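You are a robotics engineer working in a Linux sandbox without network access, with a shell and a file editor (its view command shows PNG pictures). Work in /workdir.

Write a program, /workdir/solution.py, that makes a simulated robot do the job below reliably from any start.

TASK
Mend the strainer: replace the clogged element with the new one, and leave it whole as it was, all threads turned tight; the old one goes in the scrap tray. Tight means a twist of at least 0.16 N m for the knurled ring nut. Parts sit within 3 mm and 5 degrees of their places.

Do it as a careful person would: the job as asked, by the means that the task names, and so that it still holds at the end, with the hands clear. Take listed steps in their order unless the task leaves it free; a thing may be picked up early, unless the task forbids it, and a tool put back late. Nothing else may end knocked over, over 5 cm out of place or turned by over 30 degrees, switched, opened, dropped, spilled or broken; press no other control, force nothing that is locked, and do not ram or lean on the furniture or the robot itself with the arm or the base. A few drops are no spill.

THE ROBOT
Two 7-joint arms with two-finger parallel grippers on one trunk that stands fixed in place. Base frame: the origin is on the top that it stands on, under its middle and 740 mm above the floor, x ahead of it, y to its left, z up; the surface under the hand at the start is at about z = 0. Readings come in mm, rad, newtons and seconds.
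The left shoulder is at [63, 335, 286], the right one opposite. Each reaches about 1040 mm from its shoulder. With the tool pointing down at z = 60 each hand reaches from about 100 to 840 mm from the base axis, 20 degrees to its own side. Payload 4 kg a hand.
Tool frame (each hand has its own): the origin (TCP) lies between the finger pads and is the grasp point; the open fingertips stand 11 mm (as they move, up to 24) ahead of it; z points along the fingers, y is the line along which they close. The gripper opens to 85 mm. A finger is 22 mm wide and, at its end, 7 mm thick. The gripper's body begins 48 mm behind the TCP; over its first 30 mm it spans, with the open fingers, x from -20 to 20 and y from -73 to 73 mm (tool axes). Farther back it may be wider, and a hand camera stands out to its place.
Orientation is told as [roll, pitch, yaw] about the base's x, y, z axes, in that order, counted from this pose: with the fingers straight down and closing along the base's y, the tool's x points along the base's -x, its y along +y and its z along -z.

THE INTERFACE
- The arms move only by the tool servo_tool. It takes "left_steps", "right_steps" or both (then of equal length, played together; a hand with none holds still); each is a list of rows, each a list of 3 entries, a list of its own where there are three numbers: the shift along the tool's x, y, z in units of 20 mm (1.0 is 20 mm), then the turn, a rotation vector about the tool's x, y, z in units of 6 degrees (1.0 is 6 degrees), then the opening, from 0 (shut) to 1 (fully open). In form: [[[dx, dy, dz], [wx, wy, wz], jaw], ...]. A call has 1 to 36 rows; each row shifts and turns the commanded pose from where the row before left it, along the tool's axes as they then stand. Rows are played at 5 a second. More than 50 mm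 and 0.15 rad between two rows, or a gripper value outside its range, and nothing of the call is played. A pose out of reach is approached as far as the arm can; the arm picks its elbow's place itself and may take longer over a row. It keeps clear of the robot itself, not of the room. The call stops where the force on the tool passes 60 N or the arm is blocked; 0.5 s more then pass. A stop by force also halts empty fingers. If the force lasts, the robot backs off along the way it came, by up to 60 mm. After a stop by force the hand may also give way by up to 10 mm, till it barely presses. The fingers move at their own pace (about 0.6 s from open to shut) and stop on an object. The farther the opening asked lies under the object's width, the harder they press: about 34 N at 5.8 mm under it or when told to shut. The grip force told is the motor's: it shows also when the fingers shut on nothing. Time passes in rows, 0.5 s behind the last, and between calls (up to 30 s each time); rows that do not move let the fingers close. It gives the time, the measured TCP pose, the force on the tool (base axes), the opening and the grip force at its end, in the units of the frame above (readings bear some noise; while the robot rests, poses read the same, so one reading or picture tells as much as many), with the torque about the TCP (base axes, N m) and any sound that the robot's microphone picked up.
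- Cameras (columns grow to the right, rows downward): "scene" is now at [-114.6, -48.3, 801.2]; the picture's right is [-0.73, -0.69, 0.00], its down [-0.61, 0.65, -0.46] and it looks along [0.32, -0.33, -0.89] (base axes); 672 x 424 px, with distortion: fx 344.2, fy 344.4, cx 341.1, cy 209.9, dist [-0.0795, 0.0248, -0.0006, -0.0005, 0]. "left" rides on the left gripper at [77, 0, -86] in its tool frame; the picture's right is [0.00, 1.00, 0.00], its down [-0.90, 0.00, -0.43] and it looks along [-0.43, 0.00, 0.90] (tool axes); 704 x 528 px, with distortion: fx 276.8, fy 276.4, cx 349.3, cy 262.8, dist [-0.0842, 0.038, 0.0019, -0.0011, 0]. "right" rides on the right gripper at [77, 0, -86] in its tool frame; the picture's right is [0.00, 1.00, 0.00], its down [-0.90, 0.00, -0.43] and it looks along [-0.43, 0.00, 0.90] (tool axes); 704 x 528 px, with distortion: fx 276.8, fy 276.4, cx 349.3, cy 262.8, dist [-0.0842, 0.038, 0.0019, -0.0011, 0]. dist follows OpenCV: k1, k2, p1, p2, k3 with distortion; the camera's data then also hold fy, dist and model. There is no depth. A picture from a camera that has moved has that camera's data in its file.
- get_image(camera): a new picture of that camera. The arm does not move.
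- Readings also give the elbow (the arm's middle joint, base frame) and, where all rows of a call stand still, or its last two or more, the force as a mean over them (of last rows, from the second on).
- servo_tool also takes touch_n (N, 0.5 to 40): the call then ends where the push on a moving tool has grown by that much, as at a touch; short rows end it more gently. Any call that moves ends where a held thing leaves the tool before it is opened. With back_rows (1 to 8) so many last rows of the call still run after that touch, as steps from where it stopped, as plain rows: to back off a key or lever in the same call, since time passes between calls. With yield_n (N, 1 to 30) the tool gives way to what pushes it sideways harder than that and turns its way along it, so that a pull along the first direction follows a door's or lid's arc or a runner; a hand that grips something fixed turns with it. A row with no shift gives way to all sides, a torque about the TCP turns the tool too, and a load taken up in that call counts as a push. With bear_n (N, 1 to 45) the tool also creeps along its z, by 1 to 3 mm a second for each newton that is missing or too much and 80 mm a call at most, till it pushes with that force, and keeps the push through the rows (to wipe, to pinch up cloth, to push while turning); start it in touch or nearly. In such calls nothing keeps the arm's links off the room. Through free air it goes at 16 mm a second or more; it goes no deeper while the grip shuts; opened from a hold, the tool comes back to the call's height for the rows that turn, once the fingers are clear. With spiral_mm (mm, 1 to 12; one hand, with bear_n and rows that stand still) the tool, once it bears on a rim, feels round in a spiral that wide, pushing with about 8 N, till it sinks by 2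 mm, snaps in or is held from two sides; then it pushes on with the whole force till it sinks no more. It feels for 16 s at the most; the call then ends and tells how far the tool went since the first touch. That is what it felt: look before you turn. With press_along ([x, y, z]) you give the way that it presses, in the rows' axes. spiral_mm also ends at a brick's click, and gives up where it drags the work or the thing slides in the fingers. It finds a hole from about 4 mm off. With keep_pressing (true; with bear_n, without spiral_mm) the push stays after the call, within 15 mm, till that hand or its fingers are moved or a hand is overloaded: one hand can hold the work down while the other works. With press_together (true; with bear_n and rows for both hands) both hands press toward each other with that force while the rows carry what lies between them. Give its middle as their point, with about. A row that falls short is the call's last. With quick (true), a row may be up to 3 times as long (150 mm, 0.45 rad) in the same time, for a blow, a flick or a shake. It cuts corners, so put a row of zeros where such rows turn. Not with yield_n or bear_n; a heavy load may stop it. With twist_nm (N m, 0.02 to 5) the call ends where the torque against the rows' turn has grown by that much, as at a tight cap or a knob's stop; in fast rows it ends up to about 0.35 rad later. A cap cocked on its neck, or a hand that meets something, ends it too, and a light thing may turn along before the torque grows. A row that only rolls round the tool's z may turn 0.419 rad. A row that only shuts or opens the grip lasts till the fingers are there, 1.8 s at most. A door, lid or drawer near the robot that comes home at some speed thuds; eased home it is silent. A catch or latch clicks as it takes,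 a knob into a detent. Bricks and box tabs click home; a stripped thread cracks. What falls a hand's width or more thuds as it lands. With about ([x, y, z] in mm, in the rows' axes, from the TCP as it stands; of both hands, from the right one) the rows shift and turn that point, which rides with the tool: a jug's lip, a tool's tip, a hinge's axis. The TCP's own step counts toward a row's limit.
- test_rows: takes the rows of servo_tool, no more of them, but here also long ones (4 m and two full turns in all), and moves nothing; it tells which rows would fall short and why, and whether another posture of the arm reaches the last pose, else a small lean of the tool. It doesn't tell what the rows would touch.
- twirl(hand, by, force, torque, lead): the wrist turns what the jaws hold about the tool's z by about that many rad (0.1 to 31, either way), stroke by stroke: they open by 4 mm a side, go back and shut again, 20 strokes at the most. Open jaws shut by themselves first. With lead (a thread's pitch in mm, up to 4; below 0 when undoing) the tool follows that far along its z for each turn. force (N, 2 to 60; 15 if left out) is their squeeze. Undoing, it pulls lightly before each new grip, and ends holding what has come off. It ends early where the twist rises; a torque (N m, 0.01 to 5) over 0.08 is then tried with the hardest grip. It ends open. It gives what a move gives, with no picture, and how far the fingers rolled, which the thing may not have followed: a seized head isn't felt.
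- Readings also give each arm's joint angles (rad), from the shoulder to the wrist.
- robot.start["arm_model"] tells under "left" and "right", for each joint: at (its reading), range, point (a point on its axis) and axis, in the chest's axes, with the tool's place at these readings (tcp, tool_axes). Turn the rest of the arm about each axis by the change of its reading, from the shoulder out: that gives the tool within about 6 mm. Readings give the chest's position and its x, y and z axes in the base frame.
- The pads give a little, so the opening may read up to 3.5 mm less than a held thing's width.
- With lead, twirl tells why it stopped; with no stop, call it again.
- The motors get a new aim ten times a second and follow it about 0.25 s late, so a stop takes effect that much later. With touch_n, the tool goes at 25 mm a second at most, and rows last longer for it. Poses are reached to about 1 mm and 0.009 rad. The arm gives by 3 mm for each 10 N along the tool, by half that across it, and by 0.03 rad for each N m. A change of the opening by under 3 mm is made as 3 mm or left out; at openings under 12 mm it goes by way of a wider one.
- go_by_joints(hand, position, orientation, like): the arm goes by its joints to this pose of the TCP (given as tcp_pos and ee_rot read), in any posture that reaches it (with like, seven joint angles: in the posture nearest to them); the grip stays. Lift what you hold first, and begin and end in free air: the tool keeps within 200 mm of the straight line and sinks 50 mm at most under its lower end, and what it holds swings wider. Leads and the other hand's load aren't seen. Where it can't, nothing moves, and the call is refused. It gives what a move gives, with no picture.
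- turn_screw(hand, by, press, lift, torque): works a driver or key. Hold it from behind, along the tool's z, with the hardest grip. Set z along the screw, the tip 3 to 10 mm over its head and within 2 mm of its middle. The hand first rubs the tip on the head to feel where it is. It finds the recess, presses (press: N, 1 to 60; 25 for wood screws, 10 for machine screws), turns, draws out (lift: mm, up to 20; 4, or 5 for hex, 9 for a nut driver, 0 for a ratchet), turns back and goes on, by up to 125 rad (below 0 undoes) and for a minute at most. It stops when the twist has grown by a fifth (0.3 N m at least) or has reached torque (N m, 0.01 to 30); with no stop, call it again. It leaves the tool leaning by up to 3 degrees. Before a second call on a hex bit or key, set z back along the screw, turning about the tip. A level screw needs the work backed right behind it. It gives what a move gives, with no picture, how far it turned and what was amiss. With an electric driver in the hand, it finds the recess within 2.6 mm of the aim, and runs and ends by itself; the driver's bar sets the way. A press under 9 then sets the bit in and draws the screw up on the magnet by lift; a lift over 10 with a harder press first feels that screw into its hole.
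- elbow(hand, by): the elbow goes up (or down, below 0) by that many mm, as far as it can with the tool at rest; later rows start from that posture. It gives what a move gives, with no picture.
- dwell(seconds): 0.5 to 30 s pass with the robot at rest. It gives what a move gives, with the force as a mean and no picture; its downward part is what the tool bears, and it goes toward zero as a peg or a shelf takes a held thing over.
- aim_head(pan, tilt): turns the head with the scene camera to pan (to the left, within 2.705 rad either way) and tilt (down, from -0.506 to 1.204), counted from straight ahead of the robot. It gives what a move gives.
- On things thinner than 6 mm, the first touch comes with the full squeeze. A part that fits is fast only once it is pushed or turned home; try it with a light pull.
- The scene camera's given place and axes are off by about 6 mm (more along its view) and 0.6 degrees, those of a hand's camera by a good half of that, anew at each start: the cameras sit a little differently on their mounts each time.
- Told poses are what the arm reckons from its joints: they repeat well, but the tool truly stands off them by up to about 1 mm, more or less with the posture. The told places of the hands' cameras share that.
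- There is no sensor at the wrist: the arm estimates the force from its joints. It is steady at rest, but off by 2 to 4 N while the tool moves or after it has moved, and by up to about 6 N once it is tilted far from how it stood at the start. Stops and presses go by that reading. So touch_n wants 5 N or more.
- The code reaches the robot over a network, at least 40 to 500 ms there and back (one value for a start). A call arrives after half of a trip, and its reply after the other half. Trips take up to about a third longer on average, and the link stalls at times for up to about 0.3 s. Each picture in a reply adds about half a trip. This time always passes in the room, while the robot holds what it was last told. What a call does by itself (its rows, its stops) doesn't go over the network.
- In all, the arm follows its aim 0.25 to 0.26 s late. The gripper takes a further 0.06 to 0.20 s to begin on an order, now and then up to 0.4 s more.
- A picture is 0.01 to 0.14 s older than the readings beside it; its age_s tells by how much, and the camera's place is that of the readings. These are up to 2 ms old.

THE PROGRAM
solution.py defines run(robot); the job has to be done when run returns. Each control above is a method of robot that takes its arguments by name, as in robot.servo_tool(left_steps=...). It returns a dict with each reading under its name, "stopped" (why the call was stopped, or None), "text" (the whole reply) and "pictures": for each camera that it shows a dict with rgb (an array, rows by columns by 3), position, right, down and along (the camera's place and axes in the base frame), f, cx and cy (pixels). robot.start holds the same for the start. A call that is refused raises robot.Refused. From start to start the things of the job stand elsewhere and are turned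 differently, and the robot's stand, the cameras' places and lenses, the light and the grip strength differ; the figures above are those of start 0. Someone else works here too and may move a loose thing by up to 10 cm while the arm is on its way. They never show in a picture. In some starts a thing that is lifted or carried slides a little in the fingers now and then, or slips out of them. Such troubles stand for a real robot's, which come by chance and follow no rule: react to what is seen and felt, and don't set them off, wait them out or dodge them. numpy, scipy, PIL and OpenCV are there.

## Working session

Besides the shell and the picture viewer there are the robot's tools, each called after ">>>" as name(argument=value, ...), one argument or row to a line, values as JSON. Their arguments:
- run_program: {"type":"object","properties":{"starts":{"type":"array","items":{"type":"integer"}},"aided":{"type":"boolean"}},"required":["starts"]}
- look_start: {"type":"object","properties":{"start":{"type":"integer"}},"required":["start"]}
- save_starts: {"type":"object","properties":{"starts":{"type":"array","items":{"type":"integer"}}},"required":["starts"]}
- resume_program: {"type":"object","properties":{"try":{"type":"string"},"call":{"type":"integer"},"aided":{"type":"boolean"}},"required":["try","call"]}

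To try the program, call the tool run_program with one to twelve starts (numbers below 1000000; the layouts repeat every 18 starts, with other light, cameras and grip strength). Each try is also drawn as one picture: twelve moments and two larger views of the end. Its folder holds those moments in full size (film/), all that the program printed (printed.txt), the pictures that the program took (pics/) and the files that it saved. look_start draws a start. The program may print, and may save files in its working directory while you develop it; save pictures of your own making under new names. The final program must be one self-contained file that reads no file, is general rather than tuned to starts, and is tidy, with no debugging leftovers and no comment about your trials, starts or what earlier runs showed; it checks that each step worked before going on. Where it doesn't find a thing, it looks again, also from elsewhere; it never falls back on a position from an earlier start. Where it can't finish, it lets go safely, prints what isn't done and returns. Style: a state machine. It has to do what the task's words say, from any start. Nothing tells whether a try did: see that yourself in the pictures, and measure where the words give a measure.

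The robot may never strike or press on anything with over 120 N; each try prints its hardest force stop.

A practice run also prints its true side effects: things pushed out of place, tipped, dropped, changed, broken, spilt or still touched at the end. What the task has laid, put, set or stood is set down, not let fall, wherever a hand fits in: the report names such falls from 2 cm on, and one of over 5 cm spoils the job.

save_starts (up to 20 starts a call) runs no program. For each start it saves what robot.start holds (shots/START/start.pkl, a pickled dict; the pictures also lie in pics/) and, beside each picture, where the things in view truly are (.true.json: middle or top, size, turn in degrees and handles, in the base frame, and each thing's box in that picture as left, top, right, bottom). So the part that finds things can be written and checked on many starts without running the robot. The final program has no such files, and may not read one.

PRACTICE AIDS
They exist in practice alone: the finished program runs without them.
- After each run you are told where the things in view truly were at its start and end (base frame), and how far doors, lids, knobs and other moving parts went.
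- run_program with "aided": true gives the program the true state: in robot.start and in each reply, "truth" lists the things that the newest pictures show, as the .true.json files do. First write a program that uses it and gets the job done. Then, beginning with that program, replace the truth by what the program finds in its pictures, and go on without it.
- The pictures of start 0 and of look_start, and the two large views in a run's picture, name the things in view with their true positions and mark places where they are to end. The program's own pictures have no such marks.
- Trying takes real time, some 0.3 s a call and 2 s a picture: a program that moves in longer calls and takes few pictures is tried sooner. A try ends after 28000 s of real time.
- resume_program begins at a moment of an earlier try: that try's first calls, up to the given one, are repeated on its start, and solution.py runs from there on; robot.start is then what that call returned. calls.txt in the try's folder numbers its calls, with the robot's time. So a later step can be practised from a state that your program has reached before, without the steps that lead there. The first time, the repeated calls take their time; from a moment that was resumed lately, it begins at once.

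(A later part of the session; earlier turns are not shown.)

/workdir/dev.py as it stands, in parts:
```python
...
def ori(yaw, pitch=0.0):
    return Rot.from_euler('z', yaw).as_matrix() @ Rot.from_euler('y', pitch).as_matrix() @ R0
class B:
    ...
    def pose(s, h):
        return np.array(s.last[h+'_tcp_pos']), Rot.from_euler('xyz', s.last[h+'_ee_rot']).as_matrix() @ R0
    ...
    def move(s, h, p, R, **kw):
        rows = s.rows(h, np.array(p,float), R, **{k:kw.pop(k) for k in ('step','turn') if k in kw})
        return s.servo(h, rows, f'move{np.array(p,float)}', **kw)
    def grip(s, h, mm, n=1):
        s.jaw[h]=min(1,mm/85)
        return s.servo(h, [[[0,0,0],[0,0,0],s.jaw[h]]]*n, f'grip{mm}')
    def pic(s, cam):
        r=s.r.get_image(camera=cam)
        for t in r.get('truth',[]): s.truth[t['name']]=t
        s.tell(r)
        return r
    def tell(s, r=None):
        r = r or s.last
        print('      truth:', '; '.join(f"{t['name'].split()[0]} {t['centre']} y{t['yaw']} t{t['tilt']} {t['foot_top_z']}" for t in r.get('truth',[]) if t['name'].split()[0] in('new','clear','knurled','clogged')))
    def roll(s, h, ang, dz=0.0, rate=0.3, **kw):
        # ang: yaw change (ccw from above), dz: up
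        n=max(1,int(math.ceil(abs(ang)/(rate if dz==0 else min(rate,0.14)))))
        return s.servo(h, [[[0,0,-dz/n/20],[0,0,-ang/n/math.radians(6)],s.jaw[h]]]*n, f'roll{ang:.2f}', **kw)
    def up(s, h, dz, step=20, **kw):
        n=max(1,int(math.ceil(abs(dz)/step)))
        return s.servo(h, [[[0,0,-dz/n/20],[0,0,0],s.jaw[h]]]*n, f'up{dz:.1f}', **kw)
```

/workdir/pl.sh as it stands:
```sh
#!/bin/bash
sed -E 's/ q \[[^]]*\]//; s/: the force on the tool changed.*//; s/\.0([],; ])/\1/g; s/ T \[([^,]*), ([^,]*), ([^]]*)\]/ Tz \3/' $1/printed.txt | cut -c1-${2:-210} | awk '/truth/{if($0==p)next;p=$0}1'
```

```bash
cd /workdir; grep -E "roll" runs/004_start0/printed.txt | head -8 | sed -E 's/ F .* q/ q/' ; cat > solution.py <<'EOF'
import sys; sys.path.insert(0,'/workdir')
from dev import *
def run(robot):
    b = B(robot); h='left'
    c=np.array([168.4,-185.2]); Y=ori(0.0)
    P1=np.array([289.5,-214.5])
    b.move(h,[*P1,150],Y); b.grip(h,70)
    b.move(h,[*P1,53],Y); b.move(h,[*P1,53],Y)
    b.grip(h,0); b.tell()
    b.move(h,[*P1,190],Y); b.tell()
    b.move(h,[*c,190],Y); b.pic(h)
    for off in [(4,0),(2,0),(0,2),(0,0)]:
        b.move(h,[*(c+off),135],Y); b.move(h,[*(c+off),135],Y); b.tell()
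        b.move(h,[*(c+off),100],Y,step=2,touch_n=6); b.tell()
    b.pic(h)
    b.grip(h,72); b.tell()
    b.pic(h)
    b.move(h,[*c,110],ori(2.5))
    b.move(h,[*c,83],ori(2.5)); b.move(h,[*c,83],ori(2.5)); b.pic(h)
    for k in range(8):
        b.grip(h,0); b.tell()
        b.up(h,-1.5)
        r=b.roll(h, -2.0, twist_nm=0.3); b.tell()
        b.grip(h,70); b.up(h,1.0)
        b.roll(h,2.0)
EOF
```

```text
[13.4] roll1.50 left [168.3, -184.9, 77.9] [-0.004, -0.002, 0.707] q [1.658, 0.791, 0.503, 1.545, -0.442, 0.92, 1.424]  
[17.9] roll-1.50 left [168.8, -185.9, 78.3] [0.0, -0.007, -0.8] q [0.997, 0.862, -0.653, 1.513, 0.6, 0.967, 2.115]  
[21.1] roll1.50 left [168.4, -185.1, 77.4] [-0.002, 0.0, 0.705] q [1.658, 0.792, 0.506, 1.543, -0.447, 0.922, 1.429]  
[25.4] roll-1.50 left [169.2, -185.4, 78.2] [0.0, -0.007, -0.798] q [0.998, 0.859, -0.646, 1.517, 0.595, 0.962, 2.117]  
[28.8] roll1.50 left [168.7, -184.7, 78.5] [-0.002, 0.0, 0.709] q [1.655, 0.791, 0.503, 1.543, -0.443, 0.923, 1.424]  
[33.0] roll-1.50 left [168.3, -185.8, 78.5] [-0.002, -0.007, -0.801] q [0.997, 0.862, -0.653, 1.515, 0.599, 0.965, 2.117]  
[36.4] roll1.50 left [168.2, -185.1, 78.9] [-0.002, 0.005, 0.707] q [1.655, 0.789, 0.503, 1.546, -0.45, 0.92, 1.435]  
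[40.8] roll-1.50 left [168.6, -186.2, 79.3] [-0.002, -0.007, -0.796] q [0.998, 0.859, -0.648, 1.513, 0.593, 0.965, 2.117]  
```

>>> resume_program(
  try="runs/007_start0",
  call=222,
  aided=true,
)

```text
start 0: the program ran to its end; ended at 384 s after 75 calls; force stops 0; side effects: none; picture: runs/008_start0/film.png
truly, at the start (base frame, mm): new element middle [99.0, -108.0, 27.0], turned -149.0 degrees; clear strainer dome middle [168.0, -185.0, 89.0], turned -45.0 degrees; knurled ring nut middle [168.0, -185.0, 57.0], turned -45.0 degrees; clogged element middle [168.0, -185.0, 90.0], turned -45.0 degrees; scrap top [771.0, -465.0, 4.0], turned 50.0 degrees; strainer leaflet middle [536.0, -70.0, 133.0], turned -45.0 degrees; shop paper roll middle [508.0, -581.0, 115.0], turned 49.0 degrees
truly, at the end (base frame, mm): new element middle [169.0, -185.0, 90.0], turned -147.0 degrees; clear strainer dome middle [168.0, -185.0, 89.0], turned -44.0 degrees; knurled ring nut middle [168.0, -185.0, 62.0], turned -133.0 degrees; clogged element middle [330.0, -319.0, 27.0], turned -33.0 degrees; scrap top [771.0, -465.0, 4.0], turned 50.0 degrees; shop paper roll middle [508.0, -581.0, 115.0], turned 49.0 degrees; strainer leaflet middle [536.0, -70.0, 133.0], turned -45.0 degrees
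77, 0.22, -0.02] w 58.1 g 34.2 q [1.695, 0.798, 0.557, 1.539, -0.469, 0.942, -0.806]  
[369.6] roll-2.00 left [168.4, -184.9, 81.5] [-0.009, -0.007, 0.957] F [0.6, 0.7, 3.6] T [0.34, 0.07, -0.15] w 58.1 g 33.6 q [1.019, 0.846, -0.618, 1.511, 0.569, 0.967, 0.38]  
      truth: new [169.0, -185.0, 90.0] y-147.0 t0 [63.0, 117.0]; clear [168.0, -185.0, 89.0] y-44.0 t0 [57.0, 121.0]; knurled [168.0, -185.0, 62.0] y-18.0 t0 [55.0, 70.0]; clogged [330.0, -319.0, 27.0] y-33.0 t0 [0.0, 54.0]
[370.7] grip70 left [167.3, -185.6, 80.2] [-0.007, -0.007, 0.955] F [-0.1, -2.0, 1.0] T [0.31, 0.22, -0.17] w 70.3 g 0.1 q [1.021, 0.85, -0.616, 1.51, 0.569, 0.967, 0.379]  
[371.4] up1.0 left [167.7, -185.8, 81.4] [-0.009, -0.005, 0.954] F [-0.2, -1.8, 0.6] T [0.33, 0.18, -0.19] w 70.3 g 0.2 q [1.021, 0.848, -0.618, 1.51, 0.569, 0.969, 0.379]  
[373.8] roll2.00 left [168.0, -185.2, 81.0] [0.002, 0.004, 2.958] F [0.3, -1.2, 1.1] T [0.33, 0.14, -0.15] w 70.3 g 0.1 q [1.688, 0.796, 0.555, 1.545, -0.483, 0.937, -0.798]  
[375.3] grip0 left [168.1, -185.2, 80.9] [0.001, 0.003, 2.955] F [0.4, -1.2, 1.4] T [0.31, 0.2, -0.21] w 57.8 g 33.4 q [1.688, 0.796, 0.553, 1.543, -0.48, 0.937, -0.796]  
      truth: new [169.0, -185.0, 90.0] y-147.0 t0 [63.0, 117.0]; clear [168.0, -185.0, 89.0] y-44.0 t0 [57.0, 121.0]; knurled [168.0, -185.0, 63.0] y-18.0 t0 [55.0, 70.0]; clogged [330.0, -319.0, 27.0] y-33.0 t0 [0.0, 54.0]
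[376.1] up-1.5 left [168.1, -185.2, 80.9] [0.001, 0.003, 2.955] F [0.1, -0.5, 3.8] T [0.34, 0.2, -0.19] w 57.8 g 34.2 q [1.686, 0.796, 0.553, 1.543, -0.48, 0.937, -0.796]  
[379.2] roll-2.00 left [168.1, -185.3, 80.3] [-0.007, -0.007, 0.951] F [0.3, 0.5, 2.7] T [0.36, 0.13, 0.0] w 57.8 g 33.7 q [1.094, 0.812, -0.473, 1.513, 0.438, 0.923, 0.482]  
      truth: new [169.0, -185.0, 90.0] y-147.0 t0 [63.0, 117.0]; clear [168.0, -185.0, 89.0] y-44.0 t0 [57.0, 121.0]; knurled [168.0, -185.0, 62.0] y-132.0 t0 [55.0, 70.0]; clogged [330.0, -319.0, 27.0] y-33.0 t0 [0.0, 54.0]
[380.6] grip70 left [168.1, -185.3, 80.2] [-0.007, -0.007, 0.949] F [-0.2, -1.3, 0.4] T [0.3, 0.15, -0.02] w 70.0 g 0.1 q [1.094, 0.812, -0.473, 1.513, 0.438, 0.923, 0.483]  
[381.4] up1.0 left [168.1, -185.3, 80.3] [-0.007, -0.007, 0.949] F [-0.2, -1.4, 0.4] T [0.32, 0.14, 0.0] w 70.0 g 0.1 q [1.094, 0.812, -0.473, 1.513, 0.438, 0.923, 0.483]  
[383.6] roll2.00 left [168.1, -185.6, 80.6] [0.004, 0.005, 2.96] F [0.7, 0.2, 2.2] T [0.16, 0.23, 0.0] w 70.0 g 0.0 q [1.751, 0.824, 0.67, 1.548, -0.581, 0.97, -0.723]
```

```bash
cd /workdir; ./pl.sh runs/008_start0 | sed -E 's/; clogged.*//; s/new \[[^;]*; //' | grep -vE "grip70|up1 |up-1.5" | cut -c1-170
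```

```text
[277.2] move[ 289.5 -214.5  150. ] left [289.2, -214.6, 149.2] [0.003, 0.002, -0.002] F [1.7, -1.5, 0.9] Tz -0.17 w 60.4 g 0.1  
[279.4] move[ 289.5 -214.5   53. ] left [289.8, -215, 53.3] [-0.005, 0.003, 0] F [-0.4, 1, 1.5] Tz -0.06 w 70.3 g 0  
[280.2] move[ 289.5 -214.5   53. ] left [288.8, -214.1, 52.6] [0.002, -0.003, 0] F [2.5, 0.7, 0.7] Tz -0.08 w 70.3 g 0.1  
[281.9] grip0 left [288.7, -214.1, 52.3] [0, -0.003, 0] F [2.8, 0.8, 1] Tz -0.07 w 43.9 g 33.6  
      truth: clear [289, -214, 32] y-45 t0 [0, 64]; knurled [290, -214, 8] y35 t0 [0, 15]
[283.3] move[ 289.5 -214.5  190. ] left [289.9, -214.3, 190.4] [0.003, 0, -0.002] F [0, -0.9, -0.6] Tz -0.17 w 43.9 g 33.5  
      truth: clear [291, -214, 170] y-45 t0 [138, 202]; knurled [291, -215, 137] y35 t0 [130, 145]
[284.7] move[ 168.4 -185.2  190. ] left [168.2, -186, 190.8] [0, -0.002, -0.001] F [1.3, -1.4, 0.5] Tz -0.16 w 43.9 g 34.5  
      truth: clear [169, -186, 170] y-45 t0 [138, 202]; knurled [169, -187, 138] y35 t0 [130, 145]
[285.8] move[ 172.4 -185.2  135. ] left [172.6, -185.3, 134.7] [0, 0.007, -0.002] F [-0.5, -0.7, 0] Tz -0.12 w 43.9 g 33.2  
[286.6] move[ 172.4 -185.2  135. ] left [171.6, -185.7, 135.1] [-0.002, -0.006, 0.007] F [-0.5, -1, -0.1] Tz -0.11 w 43.9 g 33.5  
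      truth: clear [173, -186, 115] y-45 t0 [83, 147]; knurled [173, -186, 82] y35 t0 [75, 90]
[289.8] move[ 172.4 -185.2  100. ] left [172.3, -185.1, 115.5] [0, -0.003, -0.002] F [0.4, -1.2, 2.2] Tz -0.02 w 43.9 g 33.5 stopped in row 13 (left hand)
      truth: clear [173, -185, 95] y-45 t0 [63, 127]; knurled [173, -185, 64] y35 t3 [54, 74]
[290.6] move[ 170.4 -185.2  135. ] left [170.2, -184.5, 134.8] [0.002, 0.009, 0] F [1.1, -0.3, -0.1] Tz -0.14 w 43.9 g 33.7  
[291.4] move[ 170.4 -185.2  135. ] left [170.6, -185.7, 135.3] [0, -0.003, -0.002] F [0.5, -0.3, -1.2] Tz -0.06 w 43.9 g 33.3  
      truth: clear [171, -186, 115] y-45 t0 [83, 147]; knurled [172, -186, 83] y36 t0 [75, 90]
[294.5] move[ 170.4 -185.2  100. ] left [171.2, -186.1, 115.3] [0, -0.003, -0.002] F [1.2, -0.4, 1.3] Tz -0.02 w 43.9 g 33.6 stopped in row 13 (left hand)
      truth: clear [172, -186, 95] y-45 t0 [63, 127]; knurled [172, -186, 64] y36 t3 [54, 73]
[295.3] move[ 168.4 -183.2  135. ] left [167.6, -182.4, 134.2] [0.002, -0.004, 0.007] F [1.3, -0.8, 0] Tz -0.12 w 43.9 g 33.6  
[296.1] move[ 168.4 -183.2  135. ] left [169, -183.9, 135.9] [-0.005, 0.003, 0] F [-0.3, -1, -1] Tz -0.01 w 43.9 g 34.5  
      truth: clear [169, -184, 116] y-45 t1 [83, 148]; knurled [170, -185, 83] y37 t1 [75, 91]
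[299.8] move[ 168.4 -183.2  100. ] left [168.5, -184.5, 110] [-0.002, 0.006, -0.001] F [0.3, -1.6, 2.1] Tz -0.09 w 43.9 g 33.5 stopped in row 15 (left hand)
      truth: clear [169, -185, 89] y-45 t1 [57, 122]; knurled [168, -185, 66] y40 t0 [58, 73]
[300.6] move[ 168.4 -185.2  135. ] left [169, -184.9, 133.4] [-0.004, -0.003, -0.002] F [1.5, -0.7, 3.5] Tz -0.27 w 43.9 g 33.6  
[301.4] move[ 168.4 -185.2  135. ] left [168.1, -185.3, 136.9] [0.003, -0.002, -0.002] F [0, -0.8, -0.4] Tz -0.25 w 43.9 g 33.6  
      truth: clear [169, -185, 116] y-45 t0 [84, 148]; knurled [169, -186, 83] y40 t0 [76, 91]
[305.2] move[ 168.4 -185.2  100. ] left [167.8, -184.9, 110.2] [0.007, 0.002, 0.004] F [1, -1.4, 2.5] Tz -0.06 w 43.9 g 34 stopped in row 16 (left hand)
      truth: clear [168, -185, 89] y-44 t0 [57, 121]; knurled [168, -185, 66] y39 t0 [58, 73]
[306.6] grip72 left [167.9, -184.9, 110.1] [0.007, 0.002, 0.004] F [1, -1.1, 2.3] Tz -0.07 w 71.9 g 0.1  
[310.9] move[ 168.4 -185.2  110. ] left [167.2, -184.9, 110.2] [0.003, -0.002, 2.499] F [1.4, -0.3, 0.7] Tz -0.01 w 71.9 g 0.1  
[311.7] move[ 168.4 -185.2   83. ] left [169.5, -184.7, 82.5] [0, 0.002, 2.497] F [1.4, -0.2, 0.3] Tz -0.02 w 71.9 g 0.1  
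[312.5] move[ 168.4 -185.2   83. ] left [168, -185.5, 84.2] [0.002, 0.004, 2.504] F [0.6, 0.1, 1.2] Tz -0.06 w 71.9 g 0.1  
[314.4] grip0 left [168.2, -185.2, 84] [0, 0.004, 2.504] F [0.4, 0.1, 0.9] Tz -0.09 w 58.1 g 34.1  
[317.4] roll-2.00 left [168, -185.3, 83.4] [-0.004, -0.002, 0.504] F [0.6, -0.6, 3.9] Tz -0.13 w 58.1 g 34  
      truth: clear [168, -185, 89] y-44 t0 [57, 121]; knurled [168, -185, 65] y-76 t0 [58, 73]
[321.4] roll2.00 left [167.7, -185.7, 83.4] [0, -0.002, 2.503] F [0.4, -0.9, 1.3] Tz 0.03 w 70.3 g 0  
[323.1] grip0 left [168.3, -185.3, 83.3] [-0.002, -0.004, 2.501] F [-0.5, -1.7, 1.3] Tz -0.02 w 57.8 g 33.6  
[326] roll-2.00 left [167.9, -185.4, 82.8] [-0.005, 0, 0.504] F [0.3, 1, 2.7] Tz -0.17 w 57.8 g 33.7  
      truth: clear [168, -185, 89] y-44 t0 [57, 121]; knurled [168, -185, 65] y170 t0 [57, 72]
[330] roll2.00 left [167.2, -185.5, 82.2] [0.004, 0.003, 2.501] F [1.2, 0, 0.4] Tz -0.04 w 70 g 0  
[331.5] grip0 left [168, -185.1, 82.4] [0, 0.004, 2.501] F [1.4, 0.6, 0.7] Tz 0.01 w 58.1 g 33.5  
[334.4] roll-2.00 left [168.2, -185.1, 81.8] [-0.005, -0.002, 0.506] F [-0.3, 0.6, 1.9] Tz 0.04 w 58.1 g 33.3  
      truth: clear [168, -185, 89] y-44 t0 [57, 121]; knurled [168, -185, 64] y55 t0 [57, 72]
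[338.4] roll2.00 left [167.5, -186.1, 82] [-0.003, -0.002, 2.505] F [0.3, -2, 1.6] Tz -0.06 w 70 g 0  
[340.1] grip0 left [168.2, -185.3, 82.3] [-0.005, -0.002, 2.503] F [0.8, -2.1, 1.2] Tz -0.1 w 58.1 g 34  
[343.3] roll-2.00 left [168.1, -185.2, 81.5] [-0.007, -0.002, 0.503] F [-0.1, 0.2, 2.3] Tz -0.06 w 58.1 g 34.1  
      truth: clear [168, -185, 89] y-44 t0 [57, 121]; knurled [168, -185, 64] y-59 t0 [56, 71]
[347.2] roll2.00 left [167.1, -186.5, 81.8] [-0.003, 0, 2.506] F [0.2, -0.6, 0] Tz -0.18 w 70 g 0.1  
[348.9] grip0 left [168.5, -185.5, 81.5] [-0.005, 0, 2.503] F [0.7, -2.2, 1] Tz -0.16 w 57.8 g 34.5  
      truth: clear [168, -185, 89] y-44 t0 [57, 121]; knurled [168, -185, 64] y-60 t0 [56, 71]
[351.8] roll-2.00 left [168.1, -185.6, 81.2] [-0.007, -0.002, 0.953] F [0.2, -1.4, 2.2] Tz 0.07 w 57.8 g 33.6 stopped in row 6 (left hand): the torque grew by the amount 
      truth: clear [168, -185, 89] y-44 t0 [57, 121]; knurled [168, -185, 63] y-148 t0 [56, 71]
[356] roll2.00 left [168, -186.3, 82.2] [0.004, 0.011, 2.953] F [1.2, 0.1, 0.9] Tz -0.11 w 70 g 0.1  
[357.9] grip0 left [168.3, -185.3, 82.2] [-0.002, 0.01, 2.951] F [0.8, -0.1, 1.1] Tz -0.09 w 58.1 g 33.8  
[360.9] roll-2.00 left [168.2, -185.2, 81.7] [-0.007, -0.004, 0.951] F [-1, 0.4, 4] Tz -0.18 w 58.1 g 33.7  
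      truth: clear [168, -185, 89] y-44 t0 [57, 121]; knurled [168, -185, 63] y97 t0 [55, 70]
[365] roll2.00 left [167.8, -185.5, 82.1] [-0.003, 0.007, 2.956] F [0.9, -1.4, -0.1] Tz -0.09 w 70.3 g 0.1  
[366.5] grip0 left [167.7, -185.2, 82] [-0.005, 0.011, 2.955] F [1.5, -2.2, 0.4] Tz -0.03 w 58.1 g 33.4  
[369.6] roll-2.00 left [168.4, -184.9, 81.5] [-0.009, -0.007, 0.957] F [0.6, 0.7, 3.6] Tz -0.15 w 58.1 g 33.6  
      truth: clear [168, -185, 89] y-44 t0 [57, 121]; knurled [168, -185, 62] y-18 t0 [55, 70]
[373.8] roll2.00 left [168, -185.2, 81] [0.002, 0.004, 2.958] F [0.3, -1.2, 1.1] Tz -0.15 w 70.3 g 0.1  
[375.3] grip0 left [168.1, -185.2, 80.9] [0.001, 0.003, 2.955] F [0.4, -1.2, 1.4] Tz -0.21 w 57.8 g 33.4  
      truth: clear [168, -185, 89] y-44 t0 [57, 121]; knurled [168, -185, 63] y-18 t0 [55, 70]
[379.2] roll-2.00 left [168.1, -185.3, 80.3] [-0.007, -0.007, 0.951] F [0.3, 0.5, 2.7] Tz 0 w 57.8 g 33.7  
      truth: clear [168, -185, 89] y-44 t0 [57, 121]; knurled [168, -185, 62] y-132 t0 [55, 70]
[383.6] roll2.00 left [168.1, -185.6, 80.6] [0.004, 0.005, 2.96] F [0.7, 0.2, 2.2] Tz 0 w 70 g 0  
```

```bash
cd /workdir; tail -1 runs/008_start0/calls.txt; cat > solution.py <<'EOF'
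import sys; sys.path.insert(0,'/workdir')
from dev import *
def run(robot):
    b = B(robot); h='left'
    b.roll(h,-0.5,rate=0.14)
    for rate in (0.14,0.2,0.24,0.14,0.2,0.24,0.2):
        b.grip(h,0)
        r=b.roll(h, -3.0, rate=rate); b.tell()
        b.grip(h,70); b.up(h,-0.7)
        b.roll(h,3.0, rate=rate)
    b.grip(h,0)
    b.roll(h,-1.8,rate=0.14); b.tell()
    for k in range(30):
        r=b.roll(h,-0.05); b.tell()
EOF
```

```text
297 383.6 s servo_tool
```

>>> resume_program(
  try="runs/008_start0",
  call=297,
  aided=true,
)

```text
start 0: the program ran to its end; ended at 494 s after 68 calls; force stops 0; side effects: fs dome is still touched; fs ring is still touched; picture: runs/009_start0/film.png
truly, at the start (base frame, mm): new element middle [99.0, -108.0, 27.0], turned -149.0 degrees; clear strainer dome middle [168.0, -185.0, 89.0], turned -45.0 degrees; knurled ring nut middle [168.0, -185.0, 57.0], turned -45.0 degrees; clogged element middle [168.0, -185.0, 90.0], turned -45.0 degrees; scrap top [771.0, -465.0, 4.0], turned 50.0 degrees; strainer leaflet middle [536.0, -70.0, 133.0], turned -45.0 degrees; shop paper roll middle [508.0, -581.0, 115.0], turned 49.0 degrees
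truly, at the end (base frame, mm): new element middle [169.0, -185.0, 90.0], turned -147.0 degrees; clear strainer dome middle [168.0, -186.0, 89.0], turned 136.0 degrees; knurled ring nut middle [168.0, -185.0, 57.0], turned 37.0 degrees; clogged element middle [330.0, -319.0, 27.0], turned -33.0 degrees; scrap top [771.0, -465.0, 4.0], turned 50.0 degrees; shop paper roll middle [508.0, -581.0, 115.0], turned 49.0 degrees; strainer leaflet middle [536.0, -70.0, 133.0], turned -45.0 degrees
; knurled [168.0, -185.0, 57.0] y38.0 t0 [49.0, 64.0]; clogged [330.0, -319.0, 27.0] y-33.0 t0 [0.0, 54.0]
[490.4] roll-0.05 left [167.4, -184.9, 76.0] [0.009, -0.005, -0.558] F [-0.3, 2.5, 3.3] T [0.36, 0.0, 1.02] w 57.8 g 34.5 q [1.203, 0.784, -0.279, 1.518, 0.267, 0.881, 2.122]  
      truth: new [169.0, -185.0, 90.0] y-147.0 t0 [63.0, 117.0]; clear [168.0, -186.0, 89.0] y144.0 t0 [57.0, 121.0]; knurled [168.0, -185.0, 57.0] y37.0 t0 [49.0, 64.0]; clogged [330.0, -319.0, 27.0] y-33.0 t0 [0.0, 54.0]
[491.2] roll-0.05 left [167.4, -184.9, 76.0] [0.009, -0.004, -0.611] F [1.0, 3.5, 2.5] T [0.33, 0.21, 0.89] w 58.1 g 33.9 q [1.194, 0.785, -0.297, 1.517, 0.281, 0.885, 2.166]  
      truth: new [169.0, -185.0, 90.0] y-147.0 t0 [63.0, 117.0]; clear [168.0, -186.0, 89.0] y143.0 t0 [57.0, 121.0]; knurled [168.0, -185.0, 57.0] y37.0 t0 [49.0, 64.0]; clogged [330.0, -319.0, 27.0] y-33.0 t0 [0.0, 54.0]
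[492.0] roll-0.05 left [167.2, -184.7, 75.9] [0.008, -0.012, -0.666] F [0.2, 4.3, 3.5] T [0.19, 0.04, 0.7] w 58.1 g 33.8 q [1.19, 0.784, -0.307, 1.525, 0.3, 0.876, 2.201]  
      truth: new [169.0, -185.0, 90.0] y-147.0 t0 [63.0, 117.0]; clear [168.0, -186.0, 89.0] y141.0 t0 [57.0, 121.0]; knurled [168.0, -185.0, 57.0] y38.0 t0 [49.0, 64.0]; clogged [330.0, -319.0, 27.0] y-33.0 t0 [0.0, 54.0]
[492.8] roll-0.05 left [167.7, -185.0, 76.0] [0.007, -0.005, -0.723] F [1.7, 2.8, 4.4] T [0.45, 0.16, 0.55] w 58.1 g 34.0 q [1.175, 0.789, -0.328, 1.52, 0.311, 0.883, 2.253]  
      truth: new [169.0, -185.0, 90.0] y-147.0 t0 [63.0, 117.0]; clear [169.0, -186.0, 89.0] y139.0 t0 [57.0, 121.0]; knurled [168.0, -185.0, 57.0] y38.0 t0 [49.0, 64.0]; clogged [330.0, -319.0, 27.0] y-33.0 t0 [0.0, 54.0]
[493.6] roll-0.05 left [167.8, -185.1, 76.1] [0.007, -0.007, -0.766] F [0.4, 2.6, 3.9] T [0.29, 0.09, 0.63] w 57.8 g 33.6 q [1.169, 0.791, -0.339, 1.52, 0.323, 0.885, 2.286]  
      truth: new [169.0, -185.0, 90.0] y-147.0 t0 [63.0, 117.0]; clear [168.0, -186.0, 89.0] y137.0 t0 [57.0, 121.0]; knurled [168.0, -185.0, 57.0] y38.0 t0 [49.0, 64.0]; clogged [330.0, -319.0, 27.0] y-33.0 t0 [0.0, 54.0]
[494.4] roll-0.05 left [168.6, -185.7, 76.1] [0.007, -0.009, -0.806] F [1.1, 0.9, 3.9] T [0.37, 0.23, 0.94] w 57.8 g 33.9 q [1.162, 0.792, -0.351, 1.52, 0.335, 0.885, 2.318]  
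      truth: new [169.0, -185.0, 90.0] y-147.0 t0 [63.0, 117.0]; clear [168.0, -186.0, 89.0] y136.0 t0 [57.0, 121.0]; knurled [168.0, -185.0, 57.0] y37.0 t0 [49.0, 64.0]; clogged [330.0, -319.0, 27.0] y-33.0 t0 [0.0, 54.0]
```

```bash
cd /workdir; sed -E 's/; clogged.*//; s/new \[[^;]*; //; s/\.0([],; ])/\1/g; s/ T \[([^,]*), ([^,]*), ([^]]*)\]/ Tz \3/' runs/009_start0/printed.txt | grep -vE "grip70|grip0|up-0" | awk '/truth/{printf " || %s %s %s\n",$6,$11" "$12" "$13,$14;next}{printf "%s%s", (NR>1?"\n":""), $0}' | grep -v '^$' | cut -c1-230
```

```text
[385.1] roll-0.50 left [168.3, -185.7, 81] [-0.007, 0.009, 2.452] F [0.1, -2.3, 1] Tz 0 w 70 g 0 q [1.677, 0.792, 0.529, 1.539, -0.452, 0.932, -0.316]  
[391.9] roll-3.00 left [167.7, -184.8, 80.1] [-0.005, -0.009, -0.548] F [1.1, 1, 1.9] Tz -0.16 w 58.1 g 33.6 q [1.21, 0.766, -0.26, 1.531, 0.241, 0.866, 2.135]   || y-44 [168, -185, 61] y55
[398.6] roll3.00 left [167.7, -185.2, 79.5] [-0.003, 0.004, 2.452] F [1.1, -1.4, 0.2] Tz 0.01 w 70 g 0.1 q [1.672, 0.794, 0.524, 1.541, -0.454, 0.93, -0.316]  
[404] roll-3.00 left [168.4, -185.3, 79.1] [-0.004, -0.012, -0.552] F [4, 2.3, 1] Tz 0.1 w 57.8 g 33.1 q [1.206, 0.77, -0.269, 1.531, 0.255, 0.866, 2.126]   || y-44 [168, -185, 61] y-117
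[409.8] roll3.00 left [167.7, -185.6, 79.3] [-0.002, 0.007, 2.452] F [1.1, -1.4, 1.2] Tz 0.02 w 70 g 0.1 q [1.676, 0.794, 0.529, 1.545, -0.459, 0.925, -0.311]  
[414.7] roll-3.00 left [167.8, -185, 78.4] [-0.005, -0.011, -0.548] F [0.3, -0.4, 2] Tz -0.07 w 58.1 g 33.7 q [1.194, 0.773, -0.29, 1.532, 0.271, 0.866, 2.11]   || y-44 [168, -185, 60] y71
[419.9] roll3.00 left [167.8, -184.9, 79] [-0.004, 0.005, 2.457] F [-0.5, -1.7, -0.2] Tz -0.06 w 70.3 g 0 q [1.669, 0.792, 0.515, 1.545, -0.447, 0.923, -0.326]  
[426.6] roll-3.00 left [168.4, -185.5, 78.1] [-0.004, -0.007, -0.546] F [1.7, 0.2, 1.5] Tz -0.11 w 57.8 g 34 q [1.203, 0.773, -0.272, 1.527, 0.253, 0.867, 2.126]   || y-44 [168, -185, 59] y-101
[433.4] roll3.00 left [167.2, -185.7, 77.6] [-0.003, 0.007, 2.454] F [1.8, -0.2, 0.3] Tz -0.16 w 70 g 0 q [1.669, 0.794, 0.515, 1.543, -0.449, 0.92, -0.321]  
[438.6] roll-3.00 left [168.3, -185.3, 76.8] [-0.004, -0.005, -0.55] F [1.1, -1, -0.1] Tz 0.15 w 58.1 g 33.6 q [1.203, 0.775, -0.271, 1.527, 0.25, 0.867, 2.131]   || y-45 [168, -185, 58] y87
[444] roll3.00 left [167.8, -185.5, 77] [-0.005, 0.003, 2.457] F [0.3, -0.9, 1.5] Tz 0.04 w 70 g 0.1 q [1.676, 0.801, 0.532, 1.539, -0.463, 0.93, -0.312]  
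[448.8] roll-3.00 left [167.9, -185.2, 76.8] [-0.004, -0.005, -0.546] F [1.1, 0.6, 3.2] Tz -0.14 w 57.8 g 33.7 q [1.203, 0.775, -0.271, 1.529, 0.25, 0.864, 2.128]   || y-45 [168, -185, 58] y-85
[454.2] roll3.00 left [167.8, -185.6, 76.8] [-0.004, 0.007, 2.454] F [-0.7, -0.3, -0.3] Tz 0.11 w 70 g 0.1 q [1.672, 0.798, 0.522, 1.545, -0.456, 0.92, -0.316]  
[459.5] roll-3.00 left [168, -185.2, 75.8] [-0.005, -0.007, -0.552] F [-0.2, -2.9, 0.6] Tz -0.11 w 58.1 g 33.8 q [1.197, 0.777, -0.279, 1.531, 0.26, 0.862, 2.124]   || y-123 [168, -185, 57] y103
[465] roll3.00 left [168.1, -185.6, 76] [-0.005, 0.005, 2.455] F [-1.1, -1.5, 1.6] Tz -0.1 w 70.3 g 0.1 q [1.674, 0.799, 0.525, 1.543, -0.459, 0.922, -0.316]  
[469.7] roll-1.80 left [168, -185.2, 76.1] [-0.002, -0.005, 0.684] F [-0.3, 0, 2.9] Tz 0.81 w 58.1 g 34 q [1.4, 0.756, 0.058, 1.529, -0.045, 0.857, 1.129]   || y172 [168, -185, 57] y37
[470.5] roll-0.05 left [168.5, -184.8, 76.1] [0, -0.005, 0.63] F [0.8, 1.1, 3.1] Tz 0.89 w 58.1 g 33.4 q [1.389, 0.757, 0.042, 1.527, -0.031, 0.859, 1.173]   || y170 [168, -185, 57] y37
[471.3] roll-0.05 left [167.5, -185.8, 76.3] [-0.002, -0.005, 0.574] F [-0.6, 0.2, 2] Tz 0.69 w 57.8 g 33.9 q [1.381, 0.757, 0.026, 1.527, -0.016, 0.859, 1.215]   || y167 [168, -185, 57] y38
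[472.1] roll-0.05 left [167.5, -185.7, 76.4] [-0.002, -0.005, 0.531] F [0.2, -1.2, 1.6] Tz 0.88 w 57.8 g 33.2 q [1.374, 0.757, 0.012, 1.527, -0.003, 0.857, 1.248]   || y166 [168, -185, 57] y38
[472.9] roll-0.05 left [167.4, -185.7, 76.3] [-0.002, -0.005, 0.476] F [-0.7, -0.1, 1.7] Tz 0.79 w 57.8 g 33.6 q [1.365, 0.757, -0.003, 1.529, 0.01, 0.855, 1.292]   || y165 [168, -185, 57] y38
[473.7] roll-0.05 left [167.6, -185.6, 76.3] [-0.002, -0.005, 0.428] F [0, -1, 1.2] Tz 0.71 w 58.1 g 33.6 q [1.354, 0.757, -0.017, 1.529, 0.024, 0.855, 1.33]   || y165 [168, -185, 57] y38
[474.5] roll-0.05 left [167.8, -185.5, 76.3] [-0.002, -0.006, 0.373] F [0.2, -1.7, 0.6] Tz 0.7 w 58.1 g 33.4 q [1.344, 0.757, -0.035, 1.529, 0.038, 0.853, 1.374]   || y165 [168, -185, 57] y38
[475.3] roll-0.05 left [167.5, -185.6, 76.3] [-0.004, -0.005, 0.312] F [-0.2, -0.4, 0.8] Tz 0.39 w 57.8 g 33.9 q [1.335, 0.757, -0.052, 1.529, 0.054, 0.853, 1.421]   || y165 [168, -185, 57] y38
[476.1] roll-0.05 left [167.5, -185.5, 76.3] [-0.003, -0.005, 0.271] F [0.3, -0.9, 1.7] Tz 0.37 w 57.8 g 33.4 q [1.328, 0.759, -0.065, 1.529, 0.065, 0.853, 1.454]   || y165 [168, -185, 57] y38
[477.6] roll-0.05 left [168.1, -185.1, 76.1] [-0.003, -0.006, 0.232] F [1.5, 1.4, 2.9] Tz 0.6 w 57.8 g 33.5 q [1.318, 0.759, -0.077, 1.529, 0.077, 0.853, 1.485]   || y165 [168, -185, 57] y38
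[478.4] roll-0.05 left [167.2, -185.6, 76.3] [-0.001, -0.005, 0.185] F [-0.4, 0.2, 3.8] Tz 0.83 w 58.1 g 33.9 q [1.312, 0.761, -0.091, 1.527, 0.089, 0.855, 1.52]   || y165 [168, -185, 57] y37
[479.2] roll-0.05 left [167.3, -185.5, 76.3] [-0.002, -0.005, 0.131] F [0.8, -0.2, 3.6] Tz 0.77 w 58.1 g 33.4 q [1.304, 0.761, -0.106, 1.529, 0.105, 0.855, 1.562]   || y163 [168, -185, 57] y38
[480] roll-0.05 left [167, -185.4, 76.2] [-0.002, -0.005, 0.077] F [-0.4, 0.1, 3.8] Tz 0.67 w 58.1 g 33.7 q [1.309, 0.761, -0.096, 1.529, 0.094, 0.855, 1.625]   || y161 [168, -185, 57] y38
[480.8] roll-0.05 left [166.4, -185.4, 76.3] [-0.002, -0.004, 0.025] F [0.9, 0.4, 4.3] Tz 0.71 w 57.8 g 33.9 q [1.3, 0.761, -0.112, 1.529, 0.106, 0.857, 1.667]   || y159 [168, -185, 57] y38
[481.6] roll-0.05 left [166.4, -185.3, 76.3] [0, -0.002, -0.012] F [0, 0.8, 3.9] Tz 1.07 w 57.8 g 34.3 q [1.292, 0.763, -0.124, 1.525, 0.115, 0.859, 1.696]   || y158 [168, -185, 57] y37
[482.4] roll-0.05 left [166.9, -185.3, 76.1] [-0.002, -0.007, -0.064] F [-0.7, 1.2, 4.4] Tz 0.94 w 58.1 g 33.7 q [1.286, 0.763, -0.136, 1.529, 0.133, 0.855, 1.733]   || y157 [168, -185, 57] y37
[483.2] roll-0.05 left [166.9, -185.2, 75.9] [-0.002, -0.007, -0.124] F [-1.8, 1.6, 2.5] Tz 0.81 w 58.1 g 33.8 q [1.276, 0.764, -0.154, 1.531, 0.148, 0.855, 1.78]   || y157 [168, -185, 57] y38
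[484] roll-0.05 left [166.6, -185.1, 75.9] [0, -0.007, -0.182] F [0.6, -0.1, 1.5] Tz 0.29 w 58.1 g 33.1 q [1.267, 0.766, -0.171, 1.529, 0.164, 0.857, 1.826]   || y157 [168, -185, 57] y38
[484.8] roll-0.05 left [167.6, -185.2, 75.8] [0.002, -0.005, -0.236] F [0.1, 1.9, 1.2] Tz 0.25 w 57.8 g 34.1 q [1.255, 0.77, -0.187, 1.525, 0.178, 0.862, 1.871]   || y157 [168, -185, 57] y38
[485.6] roll-0.05 left [167.1, -185.1, 75.8] [0.002, -0.005, -0.267] F [-1.4, 2.4, 1.3] Tz 0.83 w 57.8 g 33.7 q [1.251, 0.77, -0.195, 1.525, 0.187, 0.864, 1.894]   || y156 [168, -185, 57] y38
[486.4] roll-0.05 left [167.2, -185.1, 75.8] [0.003, -0.007, -0.309] F [-0.8, 2, 1] Tz 1.05 w 57.8 g 34 q [1.244, 0.771, -0.208, 1.525, 0.201, 0.864, 1.925]   || y155 [168, -185, 57] y37
[487.2] roll-0.05 left [167.9, -185.3, 75.9] [0.004, -0.007, -0.36] F [1.3, 1.9, -0.2] Tz 0.98 w 58.1 g 33.5 q [1.234, 0.773, -0.223, 1.522, 0.213, 0.869, 1.967]   || y153 [168, -185, 57] y37
[488] roll-0.05 left [167.1, -184.7, 75.9] [0.005, -0.005, -0.419] F [0, 2.9, 4.9] Tz 0.81 w 58.1 g 33.6 q [1.227, 0.777, -0.241, 1.522, 0.229, 0.873, 2.012]   || y150 [168, -185, 57] y37
[488.8] roll-0.05 left [167.6, -185, 76] [0.007, -0.005, -0.47] F [-0.6, 3.8, 3] Tz 0.55 w 57.8 g 33.5 q [1.216, 0.778, -0.255, 1.52, 0.243, 0.876, 2.054]   || y148 [168, -185, 57] y38
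[489.6] roll-0.05 left [167.4, -184.9, 76] [0.007, -0.005, -0.509] F [0.2, 4.2, 3.6] Tz 0.81 w 57.8 g 33.7 q [1.211, 0.78, -0.267, 1.518, 0.253, 0.88, 2.086]   || y146 [168, -185, 57] y38
[490.4] roll-0.05 left [167.4, -184.9, 76] [0.009, -0.005, -0.558] F [-0.3, 2.5, 3.3] Tz 1.02 w 57.8 g 34.5 q [1.203, 0.784, -0.279, 1.518, 0.267, 0.881, 2.122]   || y144 [168, -185, 57] y37
[491.2] roll-0.05 left [167.4, -184.9, 76] [0.009, -0.004, -0.611] F [1, 3.5, 2.5] Tz 0.89 w 58.1 g 33.9 q [1.194, 0.785, -0.297, 1.517, 0.281, 0.885, 2.166]   || y143 [168, -185, 57] y37
[492] roll-0.05 left [167.2, -184.7, 75.9] [0.008, -0.012, -0.666] F [0.2, 4.3, 3.5] Tz 0.7 w 58.1 g 33.8 q [1.19, 0.784, -0.307, 1.525, 0.3, 0.876, 2.201]   || y141 [168, -185, 57] y38
[492.8] roll-0.05 left [167.7, -185, 76] [0.007, -0.005, -0.723] F [1.7, 2.8, 4.4] Tz 0.55 w 58.1 g 34 q [1.175, 0.789, -0.328, 1.52, 0.311, 0.883, 2.253]   || y139 [168, -185, 57] y38
[493.6] roll-0.05 left [167.8, -185.1, 76.1] [0.007, -0.007, -0.766] F [0.4, 2.6, 3.9] Tz 0.63 w 57.8 g 33.6 q [1.169, 0.791, -0.339, 1.52, 0.323, 0.885, 2.286]   || y137 [168, -185, 57] y38
[494.4] roll-0.05 left [168.6, -185.7, 76.1] [0.007, -0.009, -0.806] F [1.1, 0.9, 3.9] Tz 0.94 w 57.8 g 33.9 q [1.162, 0.792, -0.351, 1.52, 0.335, 0.885, 2.318]   || y136 [168, -185, 57] y37
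```

```bash
cd /workdir; cat > solution.py <<'EOF'
import sys; sys.path.insert(0,'/workdir')
from dev import *
def run(robot):
    b = B(robot); h='left'
    c = np.array(b.truth['knurled ring nut']['centre'])
    p,_=b.pose(h); b.move(h,[p[0]-60,p[1],400],ori(0))
    b.move(h, [250,-100,400], ori(-0.5))
    b.move(h, [200,-140,300], ori(-0.5)); b.pic(h)
    b.move(h, [180,-160,200], ori(-0.5)); b.pic(h)
    for z in (76,170):
      for jaw in (70,):
        b.jaw[h]=jaw/85
        for yaw in np.arange(-2.4,5.5,0.3):
            p0,Ra=b.pose(h)
            n=12
            rows=[[[0,0,0],[0,0,-(yaw+0.5)/n/math.radians(6)],b.jaw[h]]]*n
            R=ori(yaw)
            d1=np.array([c[0],c[1],200])-p0; d2=np.array([0,0,z-200])
            rows+=[[list(R.T@d1/6/20),[0,0,0],b.jaw[h]]]*6+[[list(R.T@d2/6/20),[0,0,0],b.jaw[h]]]*6
            r=robot.test_rows(left_steps=rows)
            print(z,jaw,round(yaw,2),r['text'][:330])
    b.move(h, [200,-60,200], ori(0.0)); b.pic(h)
    b.move(h, [200,-60,200], ori(0.0,0.6)); b.pic(h)
    b.move(h, [200,-150,200], ori(0.0,0.6)); b.pic(h)
    b.move(h, [200,-150,200], ori(0.8,0.6)); b.pic(h)
    b.move(h, [200,-150,200], ori(0.8,1.0)); b.pic(h)
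EOF
```

```text
(no output)
```

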